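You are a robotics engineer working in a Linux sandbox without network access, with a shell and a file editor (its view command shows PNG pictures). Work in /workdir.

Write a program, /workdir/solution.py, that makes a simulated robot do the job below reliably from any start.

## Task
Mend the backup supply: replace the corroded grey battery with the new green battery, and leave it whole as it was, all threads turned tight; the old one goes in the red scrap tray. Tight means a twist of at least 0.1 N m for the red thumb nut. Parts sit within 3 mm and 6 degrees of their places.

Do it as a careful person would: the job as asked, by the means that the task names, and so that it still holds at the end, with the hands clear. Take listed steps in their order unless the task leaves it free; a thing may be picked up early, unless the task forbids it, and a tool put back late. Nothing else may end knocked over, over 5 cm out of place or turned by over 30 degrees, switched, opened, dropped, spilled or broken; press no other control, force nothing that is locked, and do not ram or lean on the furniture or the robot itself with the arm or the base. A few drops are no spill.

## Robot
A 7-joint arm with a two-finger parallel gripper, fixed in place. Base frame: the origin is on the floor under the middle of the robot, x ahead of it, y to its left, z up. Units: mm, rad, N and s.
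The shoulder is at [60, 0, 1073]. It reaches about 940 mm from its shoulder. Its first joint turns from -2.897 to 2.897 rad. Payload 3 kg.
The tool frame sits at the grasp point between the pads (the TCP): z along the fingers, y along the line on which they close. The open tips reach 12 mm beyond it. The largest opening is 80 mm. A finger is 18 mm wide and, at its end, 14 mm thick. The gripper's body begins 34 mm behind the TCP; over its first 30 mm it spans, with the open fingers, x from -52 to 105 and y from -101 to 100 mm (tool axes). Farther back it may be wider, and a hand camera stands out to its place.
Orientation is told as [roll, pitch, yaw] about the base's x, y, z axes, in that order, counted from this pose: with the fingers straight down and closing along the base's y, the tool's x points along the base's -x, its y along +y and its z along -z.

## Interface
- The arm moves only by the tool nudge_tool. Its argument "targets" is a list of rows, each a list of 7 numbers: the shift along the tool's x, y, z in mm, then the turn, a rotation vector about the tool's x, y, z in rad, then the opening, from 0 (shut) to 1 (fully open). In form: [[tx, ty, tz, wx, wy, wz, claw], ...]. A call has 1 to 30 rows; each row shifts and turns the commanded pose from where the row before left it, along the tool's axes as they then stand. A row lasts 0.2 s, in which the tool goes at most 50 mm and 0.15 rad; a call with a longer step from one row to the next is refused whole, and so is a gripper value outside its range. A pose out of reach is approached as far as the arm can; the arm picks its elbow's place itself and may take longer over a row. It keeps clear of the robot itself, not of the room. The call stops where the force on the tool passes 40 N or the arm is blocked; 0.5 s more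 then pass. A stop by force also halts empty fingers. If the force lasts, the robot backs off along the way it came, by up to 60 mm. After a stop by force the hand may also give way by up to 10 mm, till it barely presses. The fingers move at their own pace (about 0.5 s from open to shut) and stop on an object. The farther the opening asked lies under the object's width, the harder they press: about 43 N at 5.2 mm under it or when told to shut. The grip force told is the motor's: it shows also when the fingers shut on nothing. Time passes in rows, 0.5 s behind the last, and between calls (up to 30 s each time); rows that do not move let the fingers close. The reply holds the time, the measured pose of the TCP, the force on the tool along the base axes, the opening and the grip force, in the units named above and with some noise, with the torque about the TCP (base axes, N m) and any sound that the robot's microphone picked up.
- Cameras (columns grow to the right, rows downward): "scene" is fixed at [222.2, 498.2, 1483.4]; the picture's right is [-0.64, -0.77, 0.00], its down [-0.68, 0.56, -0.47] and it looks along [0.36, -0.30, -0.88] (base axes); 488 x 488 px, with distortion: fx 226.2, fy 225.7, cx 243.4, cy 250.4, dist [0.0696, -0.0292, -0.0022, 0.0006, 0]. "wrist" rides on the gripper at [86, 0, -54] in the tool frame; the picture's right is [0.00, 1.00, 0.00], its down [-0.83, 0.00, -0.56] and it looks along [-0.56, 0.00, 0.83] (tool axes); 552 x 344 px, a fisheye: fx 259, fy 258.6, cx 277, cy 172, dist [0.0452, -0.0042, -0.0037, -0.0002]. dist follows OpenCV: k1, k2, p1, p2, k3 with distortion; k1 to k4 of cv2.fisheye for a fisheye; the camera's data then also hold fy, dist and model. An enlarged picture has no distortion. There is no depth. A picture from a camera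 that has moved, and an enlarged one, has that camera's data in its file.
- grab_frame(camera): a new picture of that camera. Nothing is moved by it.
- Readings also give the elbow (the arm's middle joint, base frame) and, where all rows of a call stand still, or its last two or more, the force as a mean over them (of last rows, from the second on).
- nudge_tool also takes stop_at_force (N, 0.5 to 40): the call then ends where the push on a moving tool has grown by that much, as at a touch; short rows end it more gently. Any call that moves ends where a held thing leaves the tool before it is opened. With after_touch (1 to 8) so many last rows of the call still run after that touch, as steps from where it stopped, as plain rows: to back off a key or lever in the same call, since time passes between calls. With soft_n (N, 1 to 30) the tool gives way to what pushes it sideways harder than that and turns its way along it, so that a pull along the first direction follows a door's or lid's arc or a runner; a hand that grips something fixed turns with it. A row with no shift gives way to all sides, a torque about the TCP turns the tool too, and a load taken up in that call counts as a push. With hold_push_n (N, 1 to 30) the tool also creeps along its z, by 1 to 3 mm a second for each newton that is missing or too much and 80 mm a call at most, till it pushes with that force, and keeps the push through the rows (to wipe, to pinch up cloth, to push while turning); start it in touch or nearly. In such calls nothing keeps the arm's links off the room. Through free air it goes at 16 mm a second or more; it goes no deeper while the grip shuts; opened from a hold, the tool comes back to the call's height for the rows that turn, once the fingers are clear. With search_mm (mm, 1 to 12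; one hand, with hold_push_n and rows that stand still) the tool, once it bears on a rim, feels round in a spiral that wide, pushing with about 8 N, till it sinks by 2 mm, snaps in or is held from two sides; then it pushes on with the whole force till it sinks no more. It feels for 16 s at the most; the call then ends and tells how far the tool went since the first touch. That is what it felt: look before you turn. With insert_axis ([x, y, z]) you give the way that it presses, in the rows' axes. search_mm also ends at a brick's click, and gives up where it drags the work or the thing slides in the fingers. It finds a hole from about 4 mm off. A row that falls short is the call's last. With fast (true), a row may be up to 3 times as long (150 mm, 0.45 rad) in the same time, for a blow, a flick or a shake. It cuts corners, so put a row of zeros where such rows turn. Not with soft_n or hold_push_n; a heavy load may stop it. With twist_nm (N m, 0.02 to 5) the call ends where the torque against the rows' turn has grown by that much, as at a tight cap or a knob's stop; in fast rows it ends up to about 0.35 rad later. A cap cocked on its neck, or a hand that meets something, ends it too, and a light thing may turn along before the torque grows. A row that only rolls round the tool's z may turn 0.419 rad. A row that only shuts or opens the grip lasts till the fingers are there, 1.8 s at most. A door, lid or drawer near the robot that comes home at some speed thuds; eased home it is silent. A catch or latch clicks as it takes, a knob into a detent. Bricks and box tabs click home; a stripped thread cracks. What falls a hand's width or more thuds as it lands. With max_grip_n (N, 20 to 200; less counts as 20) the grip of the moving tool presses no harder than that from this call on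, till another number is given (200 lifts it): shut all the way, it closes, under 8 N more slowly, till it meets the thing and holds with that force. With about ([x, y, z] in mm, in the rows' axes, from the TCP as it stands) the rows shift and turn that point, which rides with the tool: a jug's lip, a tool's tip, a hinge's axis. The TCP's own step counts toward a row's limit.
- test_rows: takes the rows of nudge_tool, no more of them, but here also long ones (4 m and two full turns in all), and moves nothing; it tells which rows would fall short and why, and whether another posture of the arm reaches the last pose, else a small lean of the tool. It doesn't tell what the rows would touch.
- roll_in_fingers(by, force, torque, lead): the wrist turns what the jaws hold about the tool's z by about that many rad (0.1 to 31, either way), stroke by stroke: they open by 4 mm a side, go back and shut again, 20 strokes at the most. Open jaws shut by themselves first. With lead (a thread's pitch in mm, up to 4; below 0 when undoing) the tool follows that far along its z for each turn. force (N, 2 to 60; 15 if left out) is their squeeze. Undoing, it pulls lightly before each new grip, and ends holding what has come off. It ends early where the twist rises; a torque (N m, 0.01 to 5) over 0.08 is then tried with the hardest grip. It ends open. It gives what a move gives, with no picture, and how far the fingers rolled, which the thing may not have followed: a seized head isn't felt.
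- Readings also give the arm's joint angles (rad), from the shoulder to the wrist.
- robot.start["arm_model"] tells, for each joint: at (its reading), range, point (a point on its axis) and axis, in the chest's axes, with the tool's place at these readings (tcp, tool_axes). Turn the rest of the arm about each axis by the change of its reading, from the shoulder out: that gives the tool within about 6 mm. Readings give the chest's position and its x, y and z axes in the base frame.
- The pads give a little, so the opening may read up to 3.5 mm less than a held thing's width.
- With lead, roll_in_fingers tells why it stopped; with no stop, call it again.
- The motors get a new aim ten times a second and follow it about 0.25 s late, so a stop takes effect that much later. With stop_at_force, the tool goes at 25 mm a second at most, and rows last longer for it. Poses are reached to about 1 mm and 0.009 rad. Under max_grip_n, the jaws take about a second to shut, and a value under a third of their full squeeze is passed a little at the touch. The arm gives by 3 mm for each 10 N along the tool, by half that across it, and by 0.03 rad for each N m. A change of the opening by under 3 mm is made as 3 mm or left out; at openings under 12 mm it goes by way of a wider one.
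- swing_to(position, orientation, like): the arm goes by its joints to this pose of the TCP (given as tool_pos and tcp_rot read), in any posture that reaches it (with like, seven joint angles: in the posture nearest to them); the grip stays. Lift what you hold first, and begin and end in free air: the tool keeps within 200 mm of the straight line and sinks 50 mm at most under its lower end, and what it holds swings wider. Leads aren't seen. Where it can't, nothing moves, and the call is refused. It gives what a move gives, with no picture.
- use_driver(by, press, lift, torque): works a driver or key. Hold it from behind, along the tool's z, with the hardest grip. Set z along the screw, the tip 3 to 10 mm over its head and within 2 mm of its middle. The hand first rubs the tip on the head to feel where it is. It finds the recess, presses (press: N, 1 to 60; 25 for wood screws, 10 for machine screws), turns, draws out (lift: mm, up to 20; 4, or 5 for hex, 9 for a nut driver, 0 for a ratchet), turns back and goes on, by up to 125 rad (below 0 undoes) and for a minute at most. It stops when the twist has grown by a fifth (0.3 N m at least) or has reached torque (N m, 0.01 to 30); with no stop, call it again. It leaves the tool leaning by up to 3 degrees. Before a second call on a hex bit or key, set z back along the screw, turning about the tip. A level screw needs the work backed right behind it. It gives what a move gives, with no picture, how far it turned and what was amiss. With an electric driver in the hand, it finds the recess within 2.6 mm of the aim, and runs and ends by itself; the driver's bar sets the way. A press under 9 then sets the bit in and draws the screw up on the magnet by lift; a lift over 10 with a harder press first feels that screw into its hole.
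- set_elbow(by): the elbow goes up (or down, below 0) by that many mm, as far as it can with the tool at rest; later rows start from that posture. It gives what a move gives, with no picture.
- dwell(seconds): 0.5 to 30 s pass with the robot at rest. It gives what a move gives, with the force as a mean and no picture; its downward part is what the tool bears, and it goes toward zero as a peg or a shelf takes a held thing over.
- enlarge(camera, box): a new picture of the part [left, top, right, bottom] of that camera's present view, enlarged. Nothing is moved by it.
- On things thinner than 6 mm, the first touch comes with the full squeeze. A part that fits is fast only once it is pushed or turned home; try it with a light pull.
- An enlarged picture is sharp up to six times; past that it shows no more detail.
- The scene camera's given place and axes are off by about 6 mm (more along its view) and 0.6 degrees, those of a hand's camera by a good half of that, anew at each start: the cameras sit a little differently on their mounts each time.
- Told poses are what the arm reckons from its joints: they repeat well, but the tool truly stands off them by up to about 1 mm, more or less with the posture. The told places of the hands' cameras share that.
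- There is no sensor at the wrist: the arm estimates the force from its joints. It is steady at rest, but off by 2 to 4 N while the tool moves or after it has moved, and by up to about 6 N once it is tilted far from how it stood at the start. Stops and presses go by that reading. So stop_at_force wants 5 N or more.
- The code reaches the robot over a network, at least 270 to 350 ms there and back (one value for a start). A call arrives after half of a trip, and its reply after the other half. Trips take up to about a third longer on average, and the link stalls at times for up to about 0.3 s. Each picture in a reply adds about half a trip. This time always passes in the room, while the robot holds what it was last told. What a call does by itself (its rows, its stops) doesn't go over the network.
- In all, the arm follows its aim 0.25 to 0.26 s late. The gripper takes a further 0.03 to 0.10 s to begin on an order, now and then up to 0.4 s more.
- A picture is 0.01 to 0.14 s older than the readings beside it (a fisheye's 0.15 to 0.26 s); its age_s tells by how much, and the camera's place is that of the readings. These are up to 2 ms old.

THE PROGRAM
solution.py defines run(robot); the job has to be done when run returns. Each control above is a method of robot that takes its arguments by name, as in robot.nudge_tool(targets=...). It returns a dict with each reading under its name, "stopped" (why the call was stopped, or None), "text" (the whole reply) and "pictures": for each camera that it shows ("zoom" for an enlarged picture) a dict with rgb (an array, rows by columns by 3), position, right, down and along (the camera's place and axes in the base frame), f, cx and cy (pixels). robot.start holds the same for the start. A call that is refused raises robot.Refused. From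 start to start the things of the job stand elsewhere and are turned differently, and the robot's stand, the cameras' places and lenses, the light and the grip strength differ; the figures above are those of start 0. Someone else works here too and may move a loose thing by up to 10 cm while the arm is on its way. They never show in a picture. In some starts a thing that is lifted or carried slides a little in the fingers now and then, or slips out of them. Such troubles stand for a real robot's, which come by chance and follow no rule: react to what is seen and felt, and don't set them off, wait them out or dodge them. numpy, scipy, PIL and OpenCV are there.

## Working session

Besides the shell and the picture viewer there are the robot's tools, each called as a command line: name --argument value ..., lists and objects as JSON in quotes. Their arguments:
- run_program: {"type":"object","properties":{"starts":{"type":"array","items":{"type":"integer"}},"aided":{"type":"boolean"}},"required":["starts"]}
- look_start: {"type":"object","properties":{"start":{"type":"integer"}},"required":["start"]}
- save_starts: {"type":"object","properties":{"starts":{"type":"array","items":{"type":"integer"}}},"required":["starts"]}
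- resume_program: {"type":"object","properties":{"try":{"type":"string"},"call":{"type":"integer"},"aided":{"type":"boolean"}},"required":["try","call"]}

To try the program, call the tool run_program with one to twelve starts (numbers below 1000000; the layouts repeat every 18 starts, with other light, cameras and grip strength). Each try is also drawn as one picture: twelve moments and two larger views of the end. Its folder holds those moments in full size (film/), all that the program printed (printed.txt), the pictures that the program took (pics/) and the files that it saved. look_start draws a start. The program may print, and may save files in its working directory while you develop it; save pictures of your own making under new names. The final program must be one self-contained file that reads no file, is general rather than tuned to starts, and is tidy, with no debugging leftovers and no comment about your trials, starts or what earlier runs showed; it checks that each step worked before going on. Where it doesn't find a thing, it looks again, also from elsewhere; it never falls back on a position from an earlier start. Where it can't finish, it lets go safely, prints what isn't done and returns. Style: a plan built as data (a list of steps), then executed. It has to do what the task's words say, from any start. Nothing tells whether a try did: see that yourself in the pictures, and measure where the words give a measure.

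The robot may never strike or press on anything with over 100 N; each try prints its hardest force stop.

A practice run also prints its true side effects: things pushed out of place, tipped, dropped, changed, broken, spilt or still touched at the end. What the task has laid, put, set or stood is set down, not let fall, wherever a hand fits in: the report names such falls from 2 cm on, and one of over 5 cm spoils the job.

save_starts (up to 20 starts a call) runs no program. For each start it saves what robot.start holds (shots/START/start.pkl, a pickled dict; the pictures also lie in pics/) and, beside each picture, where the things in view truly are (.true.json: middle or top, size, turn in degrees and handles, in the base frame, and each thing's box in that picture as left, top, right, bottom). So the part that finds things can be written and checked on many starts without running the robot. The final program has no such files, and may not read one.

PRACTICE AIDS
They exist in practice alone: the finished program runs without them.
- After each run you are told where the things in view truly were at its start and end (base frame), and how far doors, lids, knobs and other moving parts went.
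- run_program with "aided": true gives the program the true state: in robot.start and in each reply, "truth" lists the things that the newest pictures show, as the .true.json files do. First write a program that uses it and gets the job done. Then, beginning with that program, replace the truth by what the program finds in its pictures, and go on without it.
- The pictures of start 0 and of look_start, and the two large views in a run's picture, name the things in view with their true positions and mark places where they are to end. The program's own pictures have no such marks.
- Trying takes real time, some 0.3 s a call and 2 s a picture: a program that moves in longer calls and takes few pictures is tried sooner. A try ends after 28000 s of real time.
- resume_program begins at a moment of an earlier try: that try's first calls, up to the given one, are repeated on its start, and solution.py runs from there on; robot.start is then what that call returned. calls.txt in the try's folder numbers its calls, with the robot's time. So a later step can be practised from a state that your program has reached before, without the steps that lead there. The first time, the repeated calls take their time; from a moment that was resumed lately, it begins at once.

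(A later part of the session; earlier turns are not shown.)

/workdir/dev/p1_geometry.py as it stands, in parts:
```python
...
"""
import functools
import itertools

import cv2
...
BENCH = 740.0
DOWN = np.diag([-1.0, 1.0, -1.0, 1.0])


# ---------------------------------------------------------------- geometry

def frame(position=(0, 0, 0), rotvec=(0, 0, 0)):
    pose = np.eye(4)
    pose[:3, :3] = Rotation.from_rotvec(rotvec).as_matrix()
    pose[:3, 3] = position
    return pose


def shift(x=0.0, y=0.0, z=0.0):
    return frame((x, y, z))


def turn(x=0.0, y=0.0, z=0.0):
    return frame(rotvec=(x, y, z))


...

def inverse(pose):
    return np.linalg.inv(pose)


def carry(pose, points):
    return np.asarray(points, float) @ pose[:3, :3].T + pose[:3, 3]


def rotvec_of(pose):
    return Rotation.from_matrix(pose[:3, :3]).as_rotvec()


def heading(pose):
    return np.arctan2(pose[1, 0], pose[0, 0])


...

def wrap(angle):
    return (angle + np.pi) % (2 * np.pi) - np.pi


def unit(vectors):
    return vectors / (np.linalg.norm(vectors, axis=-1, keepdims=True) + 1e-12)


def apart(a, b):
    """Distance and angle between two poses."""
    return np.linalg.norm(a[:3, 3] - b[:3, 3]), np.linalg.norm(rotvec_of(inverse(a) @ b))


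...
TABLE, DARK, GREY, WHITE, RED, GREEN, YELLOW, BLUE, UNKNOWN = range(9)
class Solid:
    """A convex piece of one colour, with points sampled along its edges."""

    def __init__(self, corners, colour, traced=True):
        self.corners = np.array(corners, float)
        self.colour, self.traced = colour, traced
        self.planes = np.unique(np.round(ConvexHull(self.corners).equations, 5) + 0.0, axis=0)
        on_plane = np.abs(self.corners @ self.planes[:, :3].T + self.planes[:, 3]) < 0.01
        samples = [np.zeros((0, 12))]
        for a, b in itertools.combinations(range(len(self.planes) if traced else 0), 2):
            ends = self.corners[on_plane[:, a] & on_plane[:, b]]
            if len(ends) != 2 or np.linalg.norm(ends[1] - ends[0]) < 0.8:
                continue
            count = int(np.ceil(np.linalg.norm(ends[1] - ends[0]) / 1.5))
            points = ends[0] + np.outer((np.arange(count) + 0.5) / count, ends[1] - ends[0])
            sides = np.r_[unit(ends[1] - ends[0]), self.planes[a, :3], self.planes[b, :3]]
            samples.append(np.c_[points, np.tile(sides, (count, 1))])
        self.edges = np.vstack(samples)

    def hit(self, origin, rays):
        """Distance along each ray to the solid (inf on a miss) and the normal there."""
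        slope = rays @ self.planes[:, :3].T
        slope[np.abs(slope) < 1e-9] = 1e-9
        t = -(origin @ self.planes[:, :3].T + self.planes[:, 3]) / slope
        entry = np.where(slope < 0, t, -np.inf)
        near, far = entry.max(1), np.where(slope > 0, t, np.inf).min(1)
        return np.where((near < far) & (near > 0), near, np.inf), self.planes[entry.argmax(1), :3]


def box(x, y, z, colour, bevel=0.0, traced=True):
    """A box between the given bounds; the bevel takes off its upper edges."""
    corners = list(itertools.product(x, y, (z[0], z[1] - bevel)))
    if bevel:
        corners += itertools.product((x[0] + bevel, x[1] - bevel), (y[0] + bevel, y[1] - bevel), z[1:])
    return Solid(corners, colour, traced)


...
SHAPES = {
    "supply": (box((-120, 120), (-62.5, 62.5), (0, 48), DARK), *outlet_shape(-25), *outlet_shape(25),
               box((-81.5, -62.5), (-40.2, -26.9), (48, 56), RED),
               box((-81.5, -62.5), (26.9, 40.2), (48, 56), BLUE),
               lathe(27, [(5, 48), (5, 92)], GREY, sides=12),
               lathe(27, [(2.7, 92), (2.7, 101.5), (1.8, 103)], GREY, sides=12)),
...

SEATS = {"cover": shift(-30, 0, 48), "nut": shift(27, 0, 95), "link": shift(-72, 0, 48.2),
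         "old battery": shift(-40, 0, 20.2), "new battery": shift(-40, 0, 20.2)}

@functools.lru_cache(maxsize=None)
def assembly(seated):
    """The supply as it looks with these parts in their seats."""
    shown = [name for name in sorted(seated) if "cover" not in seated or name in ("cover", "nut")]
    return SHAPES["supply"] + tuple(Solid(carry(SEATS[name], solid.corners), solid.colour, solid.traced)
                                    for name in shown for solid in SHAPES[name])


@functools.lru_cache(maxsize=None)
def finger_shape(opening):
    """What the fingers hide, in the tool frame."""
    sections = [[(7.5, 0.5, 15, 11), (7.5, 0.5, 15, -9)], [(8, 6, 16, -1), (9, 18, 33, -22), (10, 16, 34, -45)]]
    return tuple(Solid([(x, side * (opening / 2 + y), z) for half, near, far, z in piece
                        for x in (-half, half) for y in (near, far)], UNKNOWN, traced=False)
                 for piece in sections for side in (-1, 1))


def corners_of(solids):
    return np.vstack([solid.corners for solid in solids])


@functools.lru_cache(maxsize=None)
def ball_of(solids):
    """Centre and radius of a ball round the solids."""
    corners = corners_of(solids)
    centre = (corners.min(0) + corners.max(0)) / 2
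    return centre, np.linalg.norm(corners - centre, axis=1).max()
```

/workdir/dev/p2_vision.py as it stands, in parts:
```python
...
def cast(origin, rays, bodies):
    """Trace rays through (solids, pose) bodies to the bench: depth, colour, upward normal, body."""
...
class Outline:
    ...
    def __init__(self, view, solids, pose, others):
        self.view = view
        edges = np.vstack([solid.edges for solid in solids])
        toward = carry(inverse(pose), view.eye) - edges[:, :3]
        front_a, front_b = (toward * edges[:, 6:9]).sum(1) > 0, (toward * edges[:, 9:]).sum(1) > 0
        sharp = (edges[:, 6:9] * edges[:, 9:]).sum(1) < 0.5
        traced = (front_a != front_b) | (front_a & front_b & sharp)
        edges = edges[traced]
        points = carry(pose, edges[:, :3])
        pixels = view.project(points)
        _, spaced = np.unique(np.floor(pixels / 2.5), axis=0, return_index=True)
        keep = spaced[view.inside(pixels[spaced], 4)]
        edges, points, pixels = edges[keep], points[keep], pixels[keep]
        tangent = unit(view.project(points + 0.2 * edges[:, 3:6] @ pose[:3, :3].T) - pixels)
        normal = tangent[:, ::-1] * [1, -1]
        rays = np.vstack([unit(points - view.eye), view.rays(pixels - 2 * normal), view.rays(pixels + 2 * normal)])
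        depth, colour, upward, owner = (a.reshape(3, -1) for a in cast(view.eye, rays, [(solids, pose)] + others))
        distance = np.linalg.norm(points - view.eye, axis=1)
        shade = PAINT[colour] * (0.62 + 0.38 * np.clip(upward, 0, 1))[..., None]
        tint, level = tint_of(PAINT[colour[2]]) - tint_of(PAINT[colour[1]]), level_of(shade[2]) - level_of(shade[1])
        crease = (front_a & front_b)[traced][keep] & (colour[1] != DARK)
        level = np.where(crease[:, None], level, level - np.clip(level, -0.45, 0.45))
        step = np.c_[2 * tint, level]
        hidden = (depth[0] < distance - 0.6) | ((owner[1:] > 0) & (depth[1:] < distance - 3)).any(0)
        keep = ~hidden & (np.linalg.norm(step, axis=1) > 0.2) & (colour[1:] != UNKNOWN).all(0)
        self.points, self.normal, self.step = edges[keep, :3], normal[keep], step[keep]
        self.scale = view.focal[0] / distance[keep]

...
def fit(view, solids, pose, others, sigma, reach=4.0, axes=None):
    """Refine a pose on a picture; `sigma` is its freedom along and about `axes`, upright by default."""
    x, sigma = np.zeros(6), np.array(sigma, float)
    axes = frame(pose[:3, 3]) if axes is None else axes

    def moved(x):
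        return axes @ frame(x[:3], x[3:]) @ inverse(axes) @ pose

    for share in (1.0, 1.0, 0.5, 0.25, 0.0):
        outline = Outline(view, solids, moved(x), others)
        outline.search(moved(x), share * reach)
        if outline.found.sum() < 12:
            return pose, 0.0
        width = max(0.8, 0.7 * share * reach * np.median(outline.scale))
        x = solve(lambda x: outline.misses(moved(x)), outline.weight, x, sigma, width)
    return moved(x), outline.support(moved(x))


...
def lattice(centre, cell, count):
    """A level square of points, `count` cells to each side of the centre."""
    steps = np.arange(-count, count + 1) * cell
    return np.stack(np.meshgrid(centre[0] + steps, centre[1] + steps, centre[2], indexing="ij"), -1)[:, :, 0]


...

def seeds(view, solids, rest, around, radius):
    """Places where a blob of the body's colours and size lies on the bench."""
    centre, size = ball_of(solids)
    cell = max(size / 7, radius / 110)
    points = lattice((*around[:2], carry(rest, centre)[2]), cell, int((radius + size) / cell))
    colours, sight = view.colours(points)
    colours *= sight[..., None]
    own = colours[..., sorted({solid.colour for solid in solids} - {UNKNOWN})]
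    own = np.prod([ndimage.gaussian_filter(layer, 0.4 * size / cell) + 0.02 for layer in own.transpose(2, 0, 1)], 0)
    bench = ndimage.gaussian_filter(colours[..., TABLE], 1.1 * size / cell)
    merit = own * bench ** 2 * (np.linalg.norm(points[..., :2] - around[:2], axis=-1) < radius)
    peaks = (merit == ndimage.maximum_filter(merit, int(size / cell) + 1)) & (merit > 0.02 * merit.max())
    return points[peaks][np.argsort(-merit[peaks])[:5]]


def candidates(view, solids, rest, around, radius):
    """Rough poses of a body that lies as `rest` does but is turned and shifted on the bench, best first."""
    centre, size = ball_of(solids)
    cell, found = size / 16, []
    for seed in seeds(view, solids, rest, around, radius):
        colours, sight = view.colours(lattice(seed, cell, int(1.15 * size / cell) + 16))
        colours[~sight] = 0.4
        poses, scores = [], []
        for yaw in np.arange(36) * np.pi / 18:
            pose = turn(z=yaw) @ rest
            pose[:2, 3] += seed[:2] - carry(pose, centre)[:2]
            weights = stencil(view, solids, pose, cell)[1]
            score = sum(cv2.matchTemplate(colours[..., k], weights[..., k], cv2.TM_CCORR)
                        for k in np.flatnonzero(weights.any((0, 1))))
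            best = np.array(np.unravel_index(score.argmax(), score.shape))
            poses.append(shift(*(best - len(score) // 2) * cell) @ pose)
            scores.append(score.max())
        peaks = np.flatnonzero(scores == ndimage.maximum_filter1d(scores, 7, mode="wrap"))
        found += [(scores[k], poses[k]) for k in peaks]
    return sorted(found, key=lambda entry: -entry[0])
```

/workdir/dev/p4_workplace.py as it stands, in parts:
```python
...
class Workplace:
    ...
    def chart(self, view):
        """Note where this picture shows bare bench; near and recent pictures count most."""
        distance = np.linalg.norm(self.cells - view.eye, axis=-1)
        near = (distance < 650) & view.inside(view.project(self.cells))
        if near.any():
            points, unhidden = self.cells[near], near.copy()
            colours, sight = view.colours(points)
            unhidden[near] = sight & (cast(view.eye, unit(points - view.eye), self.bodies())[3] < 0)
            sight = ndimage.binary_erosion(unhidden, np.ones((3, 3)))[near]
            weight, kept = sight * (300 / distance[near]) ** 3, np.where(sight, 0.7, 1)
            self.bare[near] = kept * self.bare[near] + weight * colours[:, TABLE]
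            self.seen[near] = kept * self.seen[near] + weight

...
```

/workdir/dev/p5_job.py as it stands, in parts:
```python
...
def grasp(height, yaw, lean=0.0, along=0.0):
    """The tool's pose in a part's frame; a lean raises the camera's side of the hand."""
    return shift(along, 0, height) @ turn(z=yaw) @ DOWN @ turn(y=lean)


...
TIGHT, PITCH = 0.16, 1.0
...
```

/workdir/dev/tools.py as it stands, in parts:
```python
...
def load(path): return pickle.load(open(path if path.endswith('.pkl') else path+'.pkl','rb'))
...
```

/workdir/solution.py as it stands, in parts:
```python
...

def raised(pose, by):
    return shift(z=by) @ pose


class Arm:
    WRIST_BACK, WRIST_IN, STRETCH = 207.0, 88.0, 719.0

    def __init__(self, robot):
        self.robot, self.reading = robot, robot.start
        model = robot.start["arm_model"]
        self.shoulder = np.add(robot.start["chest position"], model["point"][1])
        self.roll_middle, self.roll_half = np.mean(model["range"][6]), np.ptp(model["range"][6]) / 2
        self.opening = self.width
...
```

```bash
cd /workdir && rm -rf dev_bak_017 && cp -r dev dev_bak_017 && python3 - <<'EOF'
import re
p='dev/p1_geometry.py'; s=open(p).read()
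s=s.replace('''import functools
import itertools
''','''import collections
import contextlib
import functools
import itertools
''')
s=s.replace('''DOWN = np.diag([-1.0, 1.0, -1.0, 1.0])
''','''DOWN = np.diag([-1.0, 1.0, -1.0, 1.0])
X, Y, UP = (1, 0, 0), (0, 1, 0), (0, 0, 1)
FACES, RIDGES = ([up for up in itertools.product((0, 1, -1), repeat=3) if np.abs(up).sum() == n] for n in (1, 2))


class Trouble(Exception):
    """Something went wrong that another attempt may mend."""


def cheapest(options, extra=lambda value: 0.0):
    """Of (cost, value) options, the least cost plus extra(value) and its value; (inf, None) if none will do."""
    best = (np.inf, None)
    for cost, value in sorted(options, key=lambda option: option[0]):
        if cost >= best[0]:
            break
        best = min(best, (cost + extra(value), value), key=lambda option: option[0])
    return best
''')
s=s.replace('''def inverse(pose):''','''def raised(pose, by):
    return shift(z=by) @ pose


def upended(up):
    """The least turn that makes this direction point up."""
    up = unit(np.array(up, float))
    axis = unit(np.cross(up, UP)) if abs(up[2]) < 1 - 1e-9 else np.array(X)
    return turn(*axis * np.arccos(np.clip(up[2], -1, 1)))


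def inverse(pose):''')
s=s.replace('''def wrap(angle):''','''def face_up(pose):
    """The axis of a part that points most nearly up."""
    return max(FACES, key=lambda face: pose[2, :3] @ face)


def wrap(angle):''')
s=s.replace("range(len(self.planes) if traced else 0), 2)","range(len(self.planes)), 2)")
s=s.replace('''    """A convex piece of one colour, with points sampled along its edges."""''','''    """A convex piece of one colour, with points along its edges; `traced` edges are looked for in pictures."""''')
s=s.replace('''    """What the fingers hide, in the tool frame."""''','''    """The two fingers, in the tool frame."""''')
s=s.replace('''def corners_of(solids):''','''@functools.lru_cache(maxsize=None)
def hand_shape(opening):
    return finger_shape(opening) + (box((-52, 105), (-101, 101), (-90, -34), UNKNOWN, traced=False),)


@functools.lru_cache(maxsize=None)
def corners_of(solids):''')
s+='''

@functools.lru_cache(maxsize=None)
def skeleton_of(solids):
    return np.vstack([corners_of(solids)] + [solid.edges[2::5, :3] for solid in solids])


def middle_of(solids, pose):
    return carry(pose, ball_of(solids)[0])


def resting(solids, pose, level=BENCH):
    """The pose moved up or down till the solids touch this level."""
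    return raised(pose, level - carry(pose, corners_of(solids))[:, 2].min())


def squared(solids, pose):
    """The pose turned about the middle of the solids till one of their faces is level."""
    pivot = shift(*middle_of(solids, pose))
    return pivot @ upended(pose[:3, :3] @ face_up(pose)) @ inverse(pivot) @ pose


def gap(a, b):
    """About how far apart two (solids, pose) bodies are; below zero where they overlap."""
    between_balls = np.linalg.norm(middle_of(*a) - middle_of(*b)) - ball_of(a[0])[1] - ball_of(b[0])[1]
    if between_balls > 20:
        return between_balls
    least = np.inf
    for (solids, pose), (others, other_pose) in ((a, b), (b, a)):
        points = carry(inverse(other_pose) @ pose, skeleton_of(solids)).T
        least = min(least, *((s.planes[:, :3] @ points + s.planes[:, 3:]).max(0).min() for s in others))
    return least
'''
open(p,'w').write(s)

p='dev/p2_vision.py'; s=open(p).read()
s=s.replace("edges = np.vstack([solid.edges for solid in solids])","edges = np.vstack([solid.edges for solid in solids if solid.traced])")
s=s.replace("axes = frame(pose[:3, 3]) if axes is None else axes","axes = frame(middle_of(solids, pose)) if axes is None else axes")
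s=s.replace('''def seeds(view, solids, rest, around, radius):
    """Places where a blob of the body's colours and size lies on the bench."""''','''def unexplained(view, points, known):
    """The colours at a lattice's points; those that the known bodies account for count as bench."""
    colours, sight = view.colours(points)
    expected = cast(view.eye, unit(points - view.eye).reshape(-1, 3), known)[1].reshape(*sight.shape, 1)
    explained = ndimage.maximum_filter(expected == np.arange(UNKNOWN), (3, 3, 1))
    explained[..., TABLE] = True
    background = (colours * explained).sum(-1)
    colours[explained] = 0
    colours[..., TABLE] = background
    return colours, sight


def seeds(view, solids, rest, around, radius, known):
    """Places where a blob of the body's colours and size lies by itself."""''')
s=s.replace('''    colours, sight = view.colours(points)
    colours *= sight[..., None]''','''    colours, sight = unexplained(view, points, known)
    colours *= sight[..., None]''')
s=s.replace('''def candidates(view, solids, rest, around, radius):
    """Rough poses of a body that lies as `rest` does but is turned and shifted on the bench, best first."""''','''def candidates(view, solids, rest, around, radius, known=()):
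    """Scores and rough poses of a body that lies as `rest` does but is turned and shifted, best first."""''')
s=s.replace("for seed in seeds(view, solids, rest, around, radius):","for seed in seeds(view, solids, rest, around, radius, known):")
s=s.replace("colours, sight = view.colours(lattice(seed, cell, int(1.15 * size / cell) + 16))","colours, sight = unexplained(view, lattice(seed, cell, int(1.15 * size / cell) + 16), known)")
open(p,'w').write(s)
EOF
git --version 2>/dev/null; rm dev/p4_workplace.py dev/p5_job.py
cat > dev/p3_arm.py <<'EOF'


# ---------------------------------------------------------------- the arm

def lean_and_yaw(tool):
    """Split a tool pose into its lean from straight down (a rotation vector) and its yaw."""
    lean = unit(np.cross([0, 0, -1], tool[:3, 2])) * np.arccos(np.clip(-tool[2, 2], -1, 1))
    return lean, heading(turn(*-lean) @ tool @ DOWN)


def angle_about(axis, start, end):
    return np.arctan2(axis @ np.cross(start, end), start @ end)


class Arm:
    UPPER, FORE, BEND, WRIST_BACK, WRIST_IN = 326.6, 392.8, 0.212, 207.0, 88.0

    def __init__(self, robot):
        self.robot, self.reading, self.heard = robot, robot.start, ""
        model = robot.start["arm_model"]
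        self.shoulder = np.add(robot.start["chest position"], model["point"][1])
        self.roll_middle, self.roll_half = np.mean(model["range"][6]), np.ptp(model["range"][6]) / 2
        self.full_stretch = self.UPPER + self.FORE
        self.opening = min(self.width, 80)

    def call(self, control, **arguments):
        try:
            reply = getattr(self.robot, control)(**arguments)
        except self.robot.Refused as refusal:
            raise Trouble(f"{control} was refused: {refusal}") from refusal
        if "tool_pos" in reply:
            self.reading = reply
        self.heard += str(reply.get("heard", ""))
        return reply

    @property
    def pose(self):
        return frame(self.reading["tool_pos"], Rotation.from_euler("xyz", self.reading["tcp_rot"]).as_rotvec()) @ DOWN

    @property
    def width(self):
        return self.reading["width"]

    @property
    def roll(self):
        return self.reading["joint angles"][6] - self.roll_middle

    def bearing(self, point):
        return np.arctan2(point[1] - self.shoulder[1], point[0] - self.shoulder[0])

    def posture(self, tool):
        """The stretch from shoulder to wrist, and the wrist's twist, flex and roll, with the elbow straight up."""
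        axis = tool[:3, 2]
        forearm = flange = tool[:3, 3] - self.WRIST_BACK * axis - self.shoulder
        for _ in range(4):
            outward = unit(forearm - (forearm @ axis) * axis)
            wrist = flange - self.WRIST_IN * outward
            stretch, across = np.linalg.norm(wrist), unit(np.cross(UP, wrist))
            cosine = (stretch ** 2 + self.FORE ** 2 - self.UPPER ** 2) / (2 * stretch * self.FORE)
            dip = np.arccos(np.clip(cosine, -1, 1)) + self.BEND
            forearm = (np.cos(dip) * wrist + np.sin(dip) * np.cross(across, wrist)) / stretch
        return (stretch, angle_about(forearm, across, np.cross(forearm, axis)), np.arccos(forearm @ axis),
                wrap(angle_about(axis, outward, -tool[:3, 0]) - self.roll_middle))

    def strain(self, tool):
        """How near a pose is to the arm's limits: 0 well inside them, inf beyond."""
        stretch, twist, flex, roll = self.posture(tool)
        spare, spare_roll = min(self.full_stretch - stretch, stretch - 230), self.roll_half - abs(roll)
        if spare < 3 or spare_roll < 0.2 or flex < 0.3 or abs(twist) > 2.2:
            return np.inf
        return max(30 - spare, 0) / 8 + 6 * max(0.6 - spare_roll, 0) + 4 * max(0.8 - flex, 0) + twist ** 2

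    def path(self, goal, pace, eased=True):
        """Poses along a straight line, at most `pace` apart, turning the way that the last joint allows."""
        start = self.pose
        (lean, yaw), (end_lean, end_yaw) = lean_and_yaw(start), lean_and_yaw(goal)
        swing = wrap(end_yaw - yaw)
        if abs(swing) > 0.3:
            rough = wrap(self.bearing(goal[:3, 3]) - self.bearing(start[:3, 3])) + self.roll - self.posture(goal)[3]
            swing = rough + wrap(swing - rough)
        way = goal[:3, 3] - start[:3, 3]
        count = max(np.linalg.norm(way) / pace, (abs(swing) + np.linalg.norm(end_lean - lean)) / 0.14, 0.5)
        count = int(np.ceil(count * (1.5 if eased else 1)))
        legs = int(np.ceil(count / 30))
        leg, part = np.divmod(np.linspace(0, legs, legs * int(np.ceil(count / legs)) + 1), 1)
        return [frame(start[:3, 3] + share * way, lean + share * (end_lean - lean)) @ turn(z=yaw + share * swing) @ DOWN
                for share in (leg + (part ** 2 * (3 - 2 * part) if eased else part))[1:] / legs]

    def follow(self, poses, **options):
        """Go through these poses at the present opening; tells whether the arm was stopped."""
        steps = [inverse(a) @ b for a, b in zip([self.pose] + poses, poses)]
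        rows = np.array([[*step[:3, 3], *rotvec_of(step), self.opening / 80] for step in steps])
        for chunk in np.array_split(rows, int(np.ceil(len(rows) / 30))):
            reply = self.call("nudge_tool", targets=chunk.tolist(), **options)
            if "left the tool" in (reply["stopped"] or ""):
                raise Trouble("the part has slipped out of the fingers")
            if reply["stopped"]:
                return True
            if any("out of reach" in key for key in reply):
                self.full_stretch -= 4
                raise Trouble("the pose is out of reach")
        return False

    def go(self, poses):
        if self.follow(poses):
            raise Trouble(f"the move was stopped: {self.reading['stopped']}")

    def move(self, goal, pace):
        self.go(self.path(goal, pace))

    def trim(self, goal, point=(0, 0, 0)):
        """Take out what is left of the way to a pose, as it shows at this point of the tool."""
        for _ in range(3):
            error = carry(goal, point) - carry(self.pose, point)
            if apart(self.pose, goal)[1] > 0.018:
                self.move(goal, pace=10.0)
            elif np.linalg.norm(error * [1, 1, 0.5]) > 0.55:
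                self.move(shift(*0.6 * error) @ self.pose, pace=10.0)

    def feel(self, goal, force=8.0, pace=5.0):
        """Go slowly toward a pose; tells whether something was touched on the way."""
        return self.follow(self.path(goal, pace, eased=False), stop_at_force=force)

    def press(self, force, rows):
        """Stand still and push along the fingers, giving way sideways."""
        self.follow([self.pose] * rows, hold_push_n=force, soft_n=3)

    def feel_round(self):
        """Push down and feel round in a spiral till the held part sinks."""
        self.follow([self.pose] * 5, hold_push_n=9, search_mm=4, insert_axis=(-self.pose[2, :3]).tolist())

    def grip(self, opening):
        self.opening = min(opening, 80)
        self.follow([self.pose])

    def twirl(self, by, force, **options):
        """Turn what is between the fingers along its thread; tells why that stopped and how far it went."""
        reply = self.call("roll_in_fingers", by=by, lead=float(np.copysign(PITCH, by)), force=force, **options)
        self.opening = 0 if reply["finger_force"] > 5 else min(reply["width"], 80)
        return reply["stopped"] or "", abs(reply["fingers rolled"])

    def mind_elbow(self):
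        """Bring the elbow back up where it has sagged to one side."""
        if abs(self.reading["joint angles"][2]) > 0.3:
            with contextlib.suppress(Trouble):
                self.call("set_elbow", by=150)
EOF
cat > dev/p4_grasps.py <<'EOF'


# ---------------------------------------------------------------- ways to hold the parts

Grasp = collections.namedtuple("Grasp", "tool width cost")  # the tool's pose is in the part's frame
SLACK = 18  # how much wider than a part the fingers open


def from_above(width, height, yaw, cost=0.0, lean=0.0, along=0.0):
    """A grasp of an upright part; a lean raises the camera's side of the hand."""
    return Grasp(shift(along, 0, height) @ turn(z=yaw) @ DOWN @ turn(y=lean), width, cost)


WELL_GRASPS = [from_above(43, 46, np.pi, 3 * abs(lean - 0.3), lean) for lean in (0.2, 0.3, 0.4)]
USUAL_GRASPS = {
    "nut": [from_above(18, 15, k * np.pi / 6) for k in range(12)],
    "cover": [from_above(16, 62, np.pi, along=-3), from_above(16, 62, 0, cost=3, along=-3)],
    "link": [from_above(18, 39, np.pi / 2), from_above(18, 39, -np.pi / 2)],
    "old battery": WELL_GRASPS + [from_above(43, 46, np.pi, cost=1.2, lean=0.5, along=-10)],
    "new battery": WELL_GRASPS,
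}
# How far a part may sit off a usual grasp, sideways and in angle.
PLAY = {"nut": (2.5, 0.08), "cover": (10, 0.2), "link": (8, 0.12), "old battery": (15, 0.3), "new battery": (12, 0.2)}

# For a part that lies badly: where it can be pinched, across which axis, how wide, and how far the TCP stays short.
BATTERY_PINCHES = [((0, 0, 26), Y, 43, 17), ((0, 0, 26), UP, 52, 12)]
PINCHES = {
    "nut": [((0, 0, 7.5), X, 18, 7.5), ((0, 0, 7.5), Y, 18, 7.5)],
    "cover": [((-8, 0, 56), Y, 16, 7)],
    "link": [((0, y, 34), X, 18, 5) for y in (0, -18, 18)] + [((0, y, 34), UP, 14, 8) for y in (-12, 12)],
    "old battery": BATTERY_PINCHES,
    "new battery": BATTERY_PINCHES,
}
TIPPED = {"nut": (0, 0.2, -0.2, 0.35, -0.35, 0.5, -0.5)}  # set down so far off level, a part still falls flat


def open_hand(width):
    return hand_shape(round(width + SLACK))


def bench_cost(name, grasp, up):
    """The cost of a grasp while this direction of the part points up: lean, and the hand's nearness to the bench."""
    lean = np.arccos(np.clip(-grasp.tool[:3, 2] @ up, -1, 1))
    room = (carry(grasp.tool, corners_of(open_hand(grasp.width))) @ up).min() - (corners_of(SHAPES[name]) @ up).min()
    return 2 * lean ** 2 + max(2.5 - room, 0) if lean < 1.4 and room > -1 else np.inf


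def rests(name, grasp):
    """The ways to set a part on the bench in this grasp: cost, face up, and direction that points up."""
    for tip in TIPPED.get(name, (0,)):
        for face, up in zip(FACES, carry(turn(*tip * grasp.tool[:3, 1]), FACES)):
            cost = 8 * tip ** 2 + bench_cost(name, grasp, up)
            if cost < np.inf:
                yield cost, face, up


@functools.lru_cache(maxsize=None)
def pinches(name):
    """Grasps from all round each pinch, as far as the hand stays clear of the part."""
    found = []
    for (centre, axis, width, short), sign, k in itertools.product(PINCHES[name], (1, -1), range(60)):
        across = inverse(upended(sign * np.array(axis))) @ turn(x=np.pi / 2)
        tool = shift(*centre) @ across @ turn(y=k * np.pi / 30) @ shift(z=-short)
        if gap((open_hand(width), tool), (SHAPES[name], np.eye(4))) > 2:
            found.append(Grasp(tool, width, np.linalg.norm(centre[:2]) / 40))
    return found


@functools.lru_cache(maxsize=None)
def turns_needed(name):
    """By the face that is up: how often a part has to be picked up and set down till it stands upright."""
    joined = [{face for _, face, _ in rests(name, grasp)} for grasp in pinches(name)]
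    needed = {UP: 0}
    for count in (1, 2, 3):
        needed = {**{face: count for faces in joined if faces & set(needed) for face in faces}, **needed}
    return needed


def best_rest(name, grasp):
    """The cost and the pose on the bench that leave a part in this grasp nearest to upright."""
    cost, up = cheapest((cost + (0 if face == UP else 20 * turns_needed(name).get(face, 5)), up)
                        for cost, face, up in rests(name, grasp))
    return cost, None if up is None else resting(SHAPES[name], upended(up))


def other_grasps(name, pose, roll=0.0):
    """(cost, grasp) options for a part at any pose, by how directly they bring it upright."""
    rolled = [grasp._replace(tool=grasp.tool @ turn(x=angle)) for grasp in pinches(name) for angle in {roll, -roll}]
    options = [(grasp.cost + bench_cost(name, grasp, pose[2, :3]), grasp) for grasp in rolled]
    return [(cost + best_rest(name, grasp)[0], grasp) for cost, grasp in options if cost < np.inf]
EOF
sed -i 's/^SEATS = {"cover"/PITCH = 1.0\nSEATS = {"cover"/' dev/p1_geometry.py
cat > /tmp/t.py <<'EOF'
exec(open('/workdir/dev/lib.py').read())
import time
for n in PINCHES:
    t=time.time(); print(n,len(pinches(n)),turns_needed(n),round(time.time()-t,1))
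    if n=='old battery': continue
    for f in FACES:
        t=time.time(); pose=resting(SHAPES[n],upended(f)); c,g=cheapest(other_grasps(n,pose))
        if g is None: print('  ',f,None); continue
        c2,r=best_rest(n,g)
        L=lambda P:(round(np.degrees(np.arccos(-(P@g.tool)[2,2]))*np.sign((P@g.tool)[2,0])),round((P@g.tool)[2,3]-BENCH))
        print('  ',f,'cost %.1f'%c,'w',g.width,'pick',L(pose),'->',face_up(r),L(r),'tip',round(np.degrees(np.arccos(min(1,r[2,:3]@face_up(r))))),round(time.time()-t,1))
class R: start=load('shots/0/start')
a=Arm(R); print(a.posture(a.pose),a.roll,R.start['joint angles'])
EOF
python3 /tmp/t.py
```

```text
nut 240 {(0, 1, 0): 1, (0, 0, 1): 0, (0, -1, 0): 1, (0, 0, -1): 2, (-1, 0, 0): 1, (1, 0, 0): 1} 0.2
   (0, 0, 1) cost 0.0 w 18 pick (0, 15) -> (0, 0, 1) (0, 15) tip 0 0.0
   (0, 0, -1) cost 24.0 w 18 pick (-18, 15) -> (0, 1, 0) (43, 16) tip 29 0.0
   (0, 1, 0) cost 3.2 w 18 pick (-24, 16) -> (0, 0, 1) (37, 16) tip 29 0.0
   (0, -1, 0) cost 3.2 w 18 pick (-24, 16) -> (0, 0, 1) (37, 16) tip 29 0.0
   (1, 0, 0) cost 3.2 w 18 pick (-24, 16) -> (0, 0, 1) (37, 16) tip 29 0.0
   (-1, 0, 0) cost 3.2 w 18 pick (-24, 16) -> (0, 0, 1) (37, 16) tip 29 0.0
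cover 18 {(-1, 0, 0): 1, (0, 0, 1): 0, (1, 0, 0): 1} 0.0
   (0, 0, 1) cost 0.2 w 16 pick (0, 63) -> (0, 0, 1) (0, 63) tip 0 0.0
   (0, 0, -1) None
   (0, 1, 0) None
   (0, -1, 0) None
   (1, 0, 0) cost 3.2 w 16 pick (66, 70) -> (0, 0, 1) (-24, 62) tip 0 0.0
   (-1, 0, 0) cost 3.2 w 16 pick (-66, 86) -> (0, 0, 1) (24, 62) tip 0 0.0
link 252 {(0, 1, 0): 1, (0, 0, 1): 0, (0, -1, 0): 1, (-1, 0, 0): 2, (1, 0, 0): 2} 0.1
   (0, 0, 1) cost 0.0 w 18 pick (0, 39) -> (0, 0, 1) (0, 39) tip 0 0.0
   (0, 0, -1) cost 103.0 w 18 pick (0, 12) -> (0, 0, -1) (0, 12) tip 0 0.0
   (0, 1, 0) cost 2.6 w 18 pick (54, 43) -> (0, 0, 1) (-36, 38) tip 0 0.0
   (0, -1, 0) cost 2.6 w 18 pick (54, 43) -> (0, 0, 1) (-36, 38) tip 0 0.0
   (1, 0, 0) cost 23.3 w 14 pick (-24, 16) -> (0, -1, 0) (66, 55) tip 0 0.0
   (-1, 0, 0) cost 23.3 w 14 pick (-24, 16) -> (0, -1, 0) (66, 55) tip 0 0.0
old battery 96 {(0, 0, -1): 2, (-1, 0, 0): 1, (0, 0, 1): 0, (1, 0, 0): 1, (0, 1, 0): 2, (0, -1, 0): 2} 0.1
new battery 96 {(0, 0, -1): 2, (-1, 0, 0): 1, (0, 0, 1): 0, (1, 0, 0): 1, (0, 1, 0): 2, (0, -1, 0): 2} 0.1
   (0, 0, 1) cost 0.0 w 43 pick (0, 43) -> (0, 0, 1) (0, 43) tip 0 0.0
   (0, 0, -1) cost 22.7 w 43 pick (-30, 41) -> (-1, 0, 0) (60, 57) tip 0 0.0
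   (0, 1, 0) cost 22.7 w 52 pick (-30, 32) -> (-1, 0, 0) (60, 55) tip 0 0.0
   (0, -1, 0) cost 22.7 w 52 pick (-30, 32) -> (-1, 0, 0) (60, 55) tip 0 0.0
   (1, 0, 0) cost 2.6 w 43 pick (54, 58) -> (0, 0, 1) (-36, 40) tip 0 0.0
   (-1, 0, 0) cost 2.6 w 43 pick (54, 58) -> (0, 0, 1) (-36, 40) tip 0 0.0
(np.float64(351.2308709531161), np.float64(0.0), np.float64(1.0844879071145161), np.float64(0.8697542873018076)) 0.8624 [0.068, -0.546, 0.017, 2.602, 0.01, 1.086, 0.077]
```

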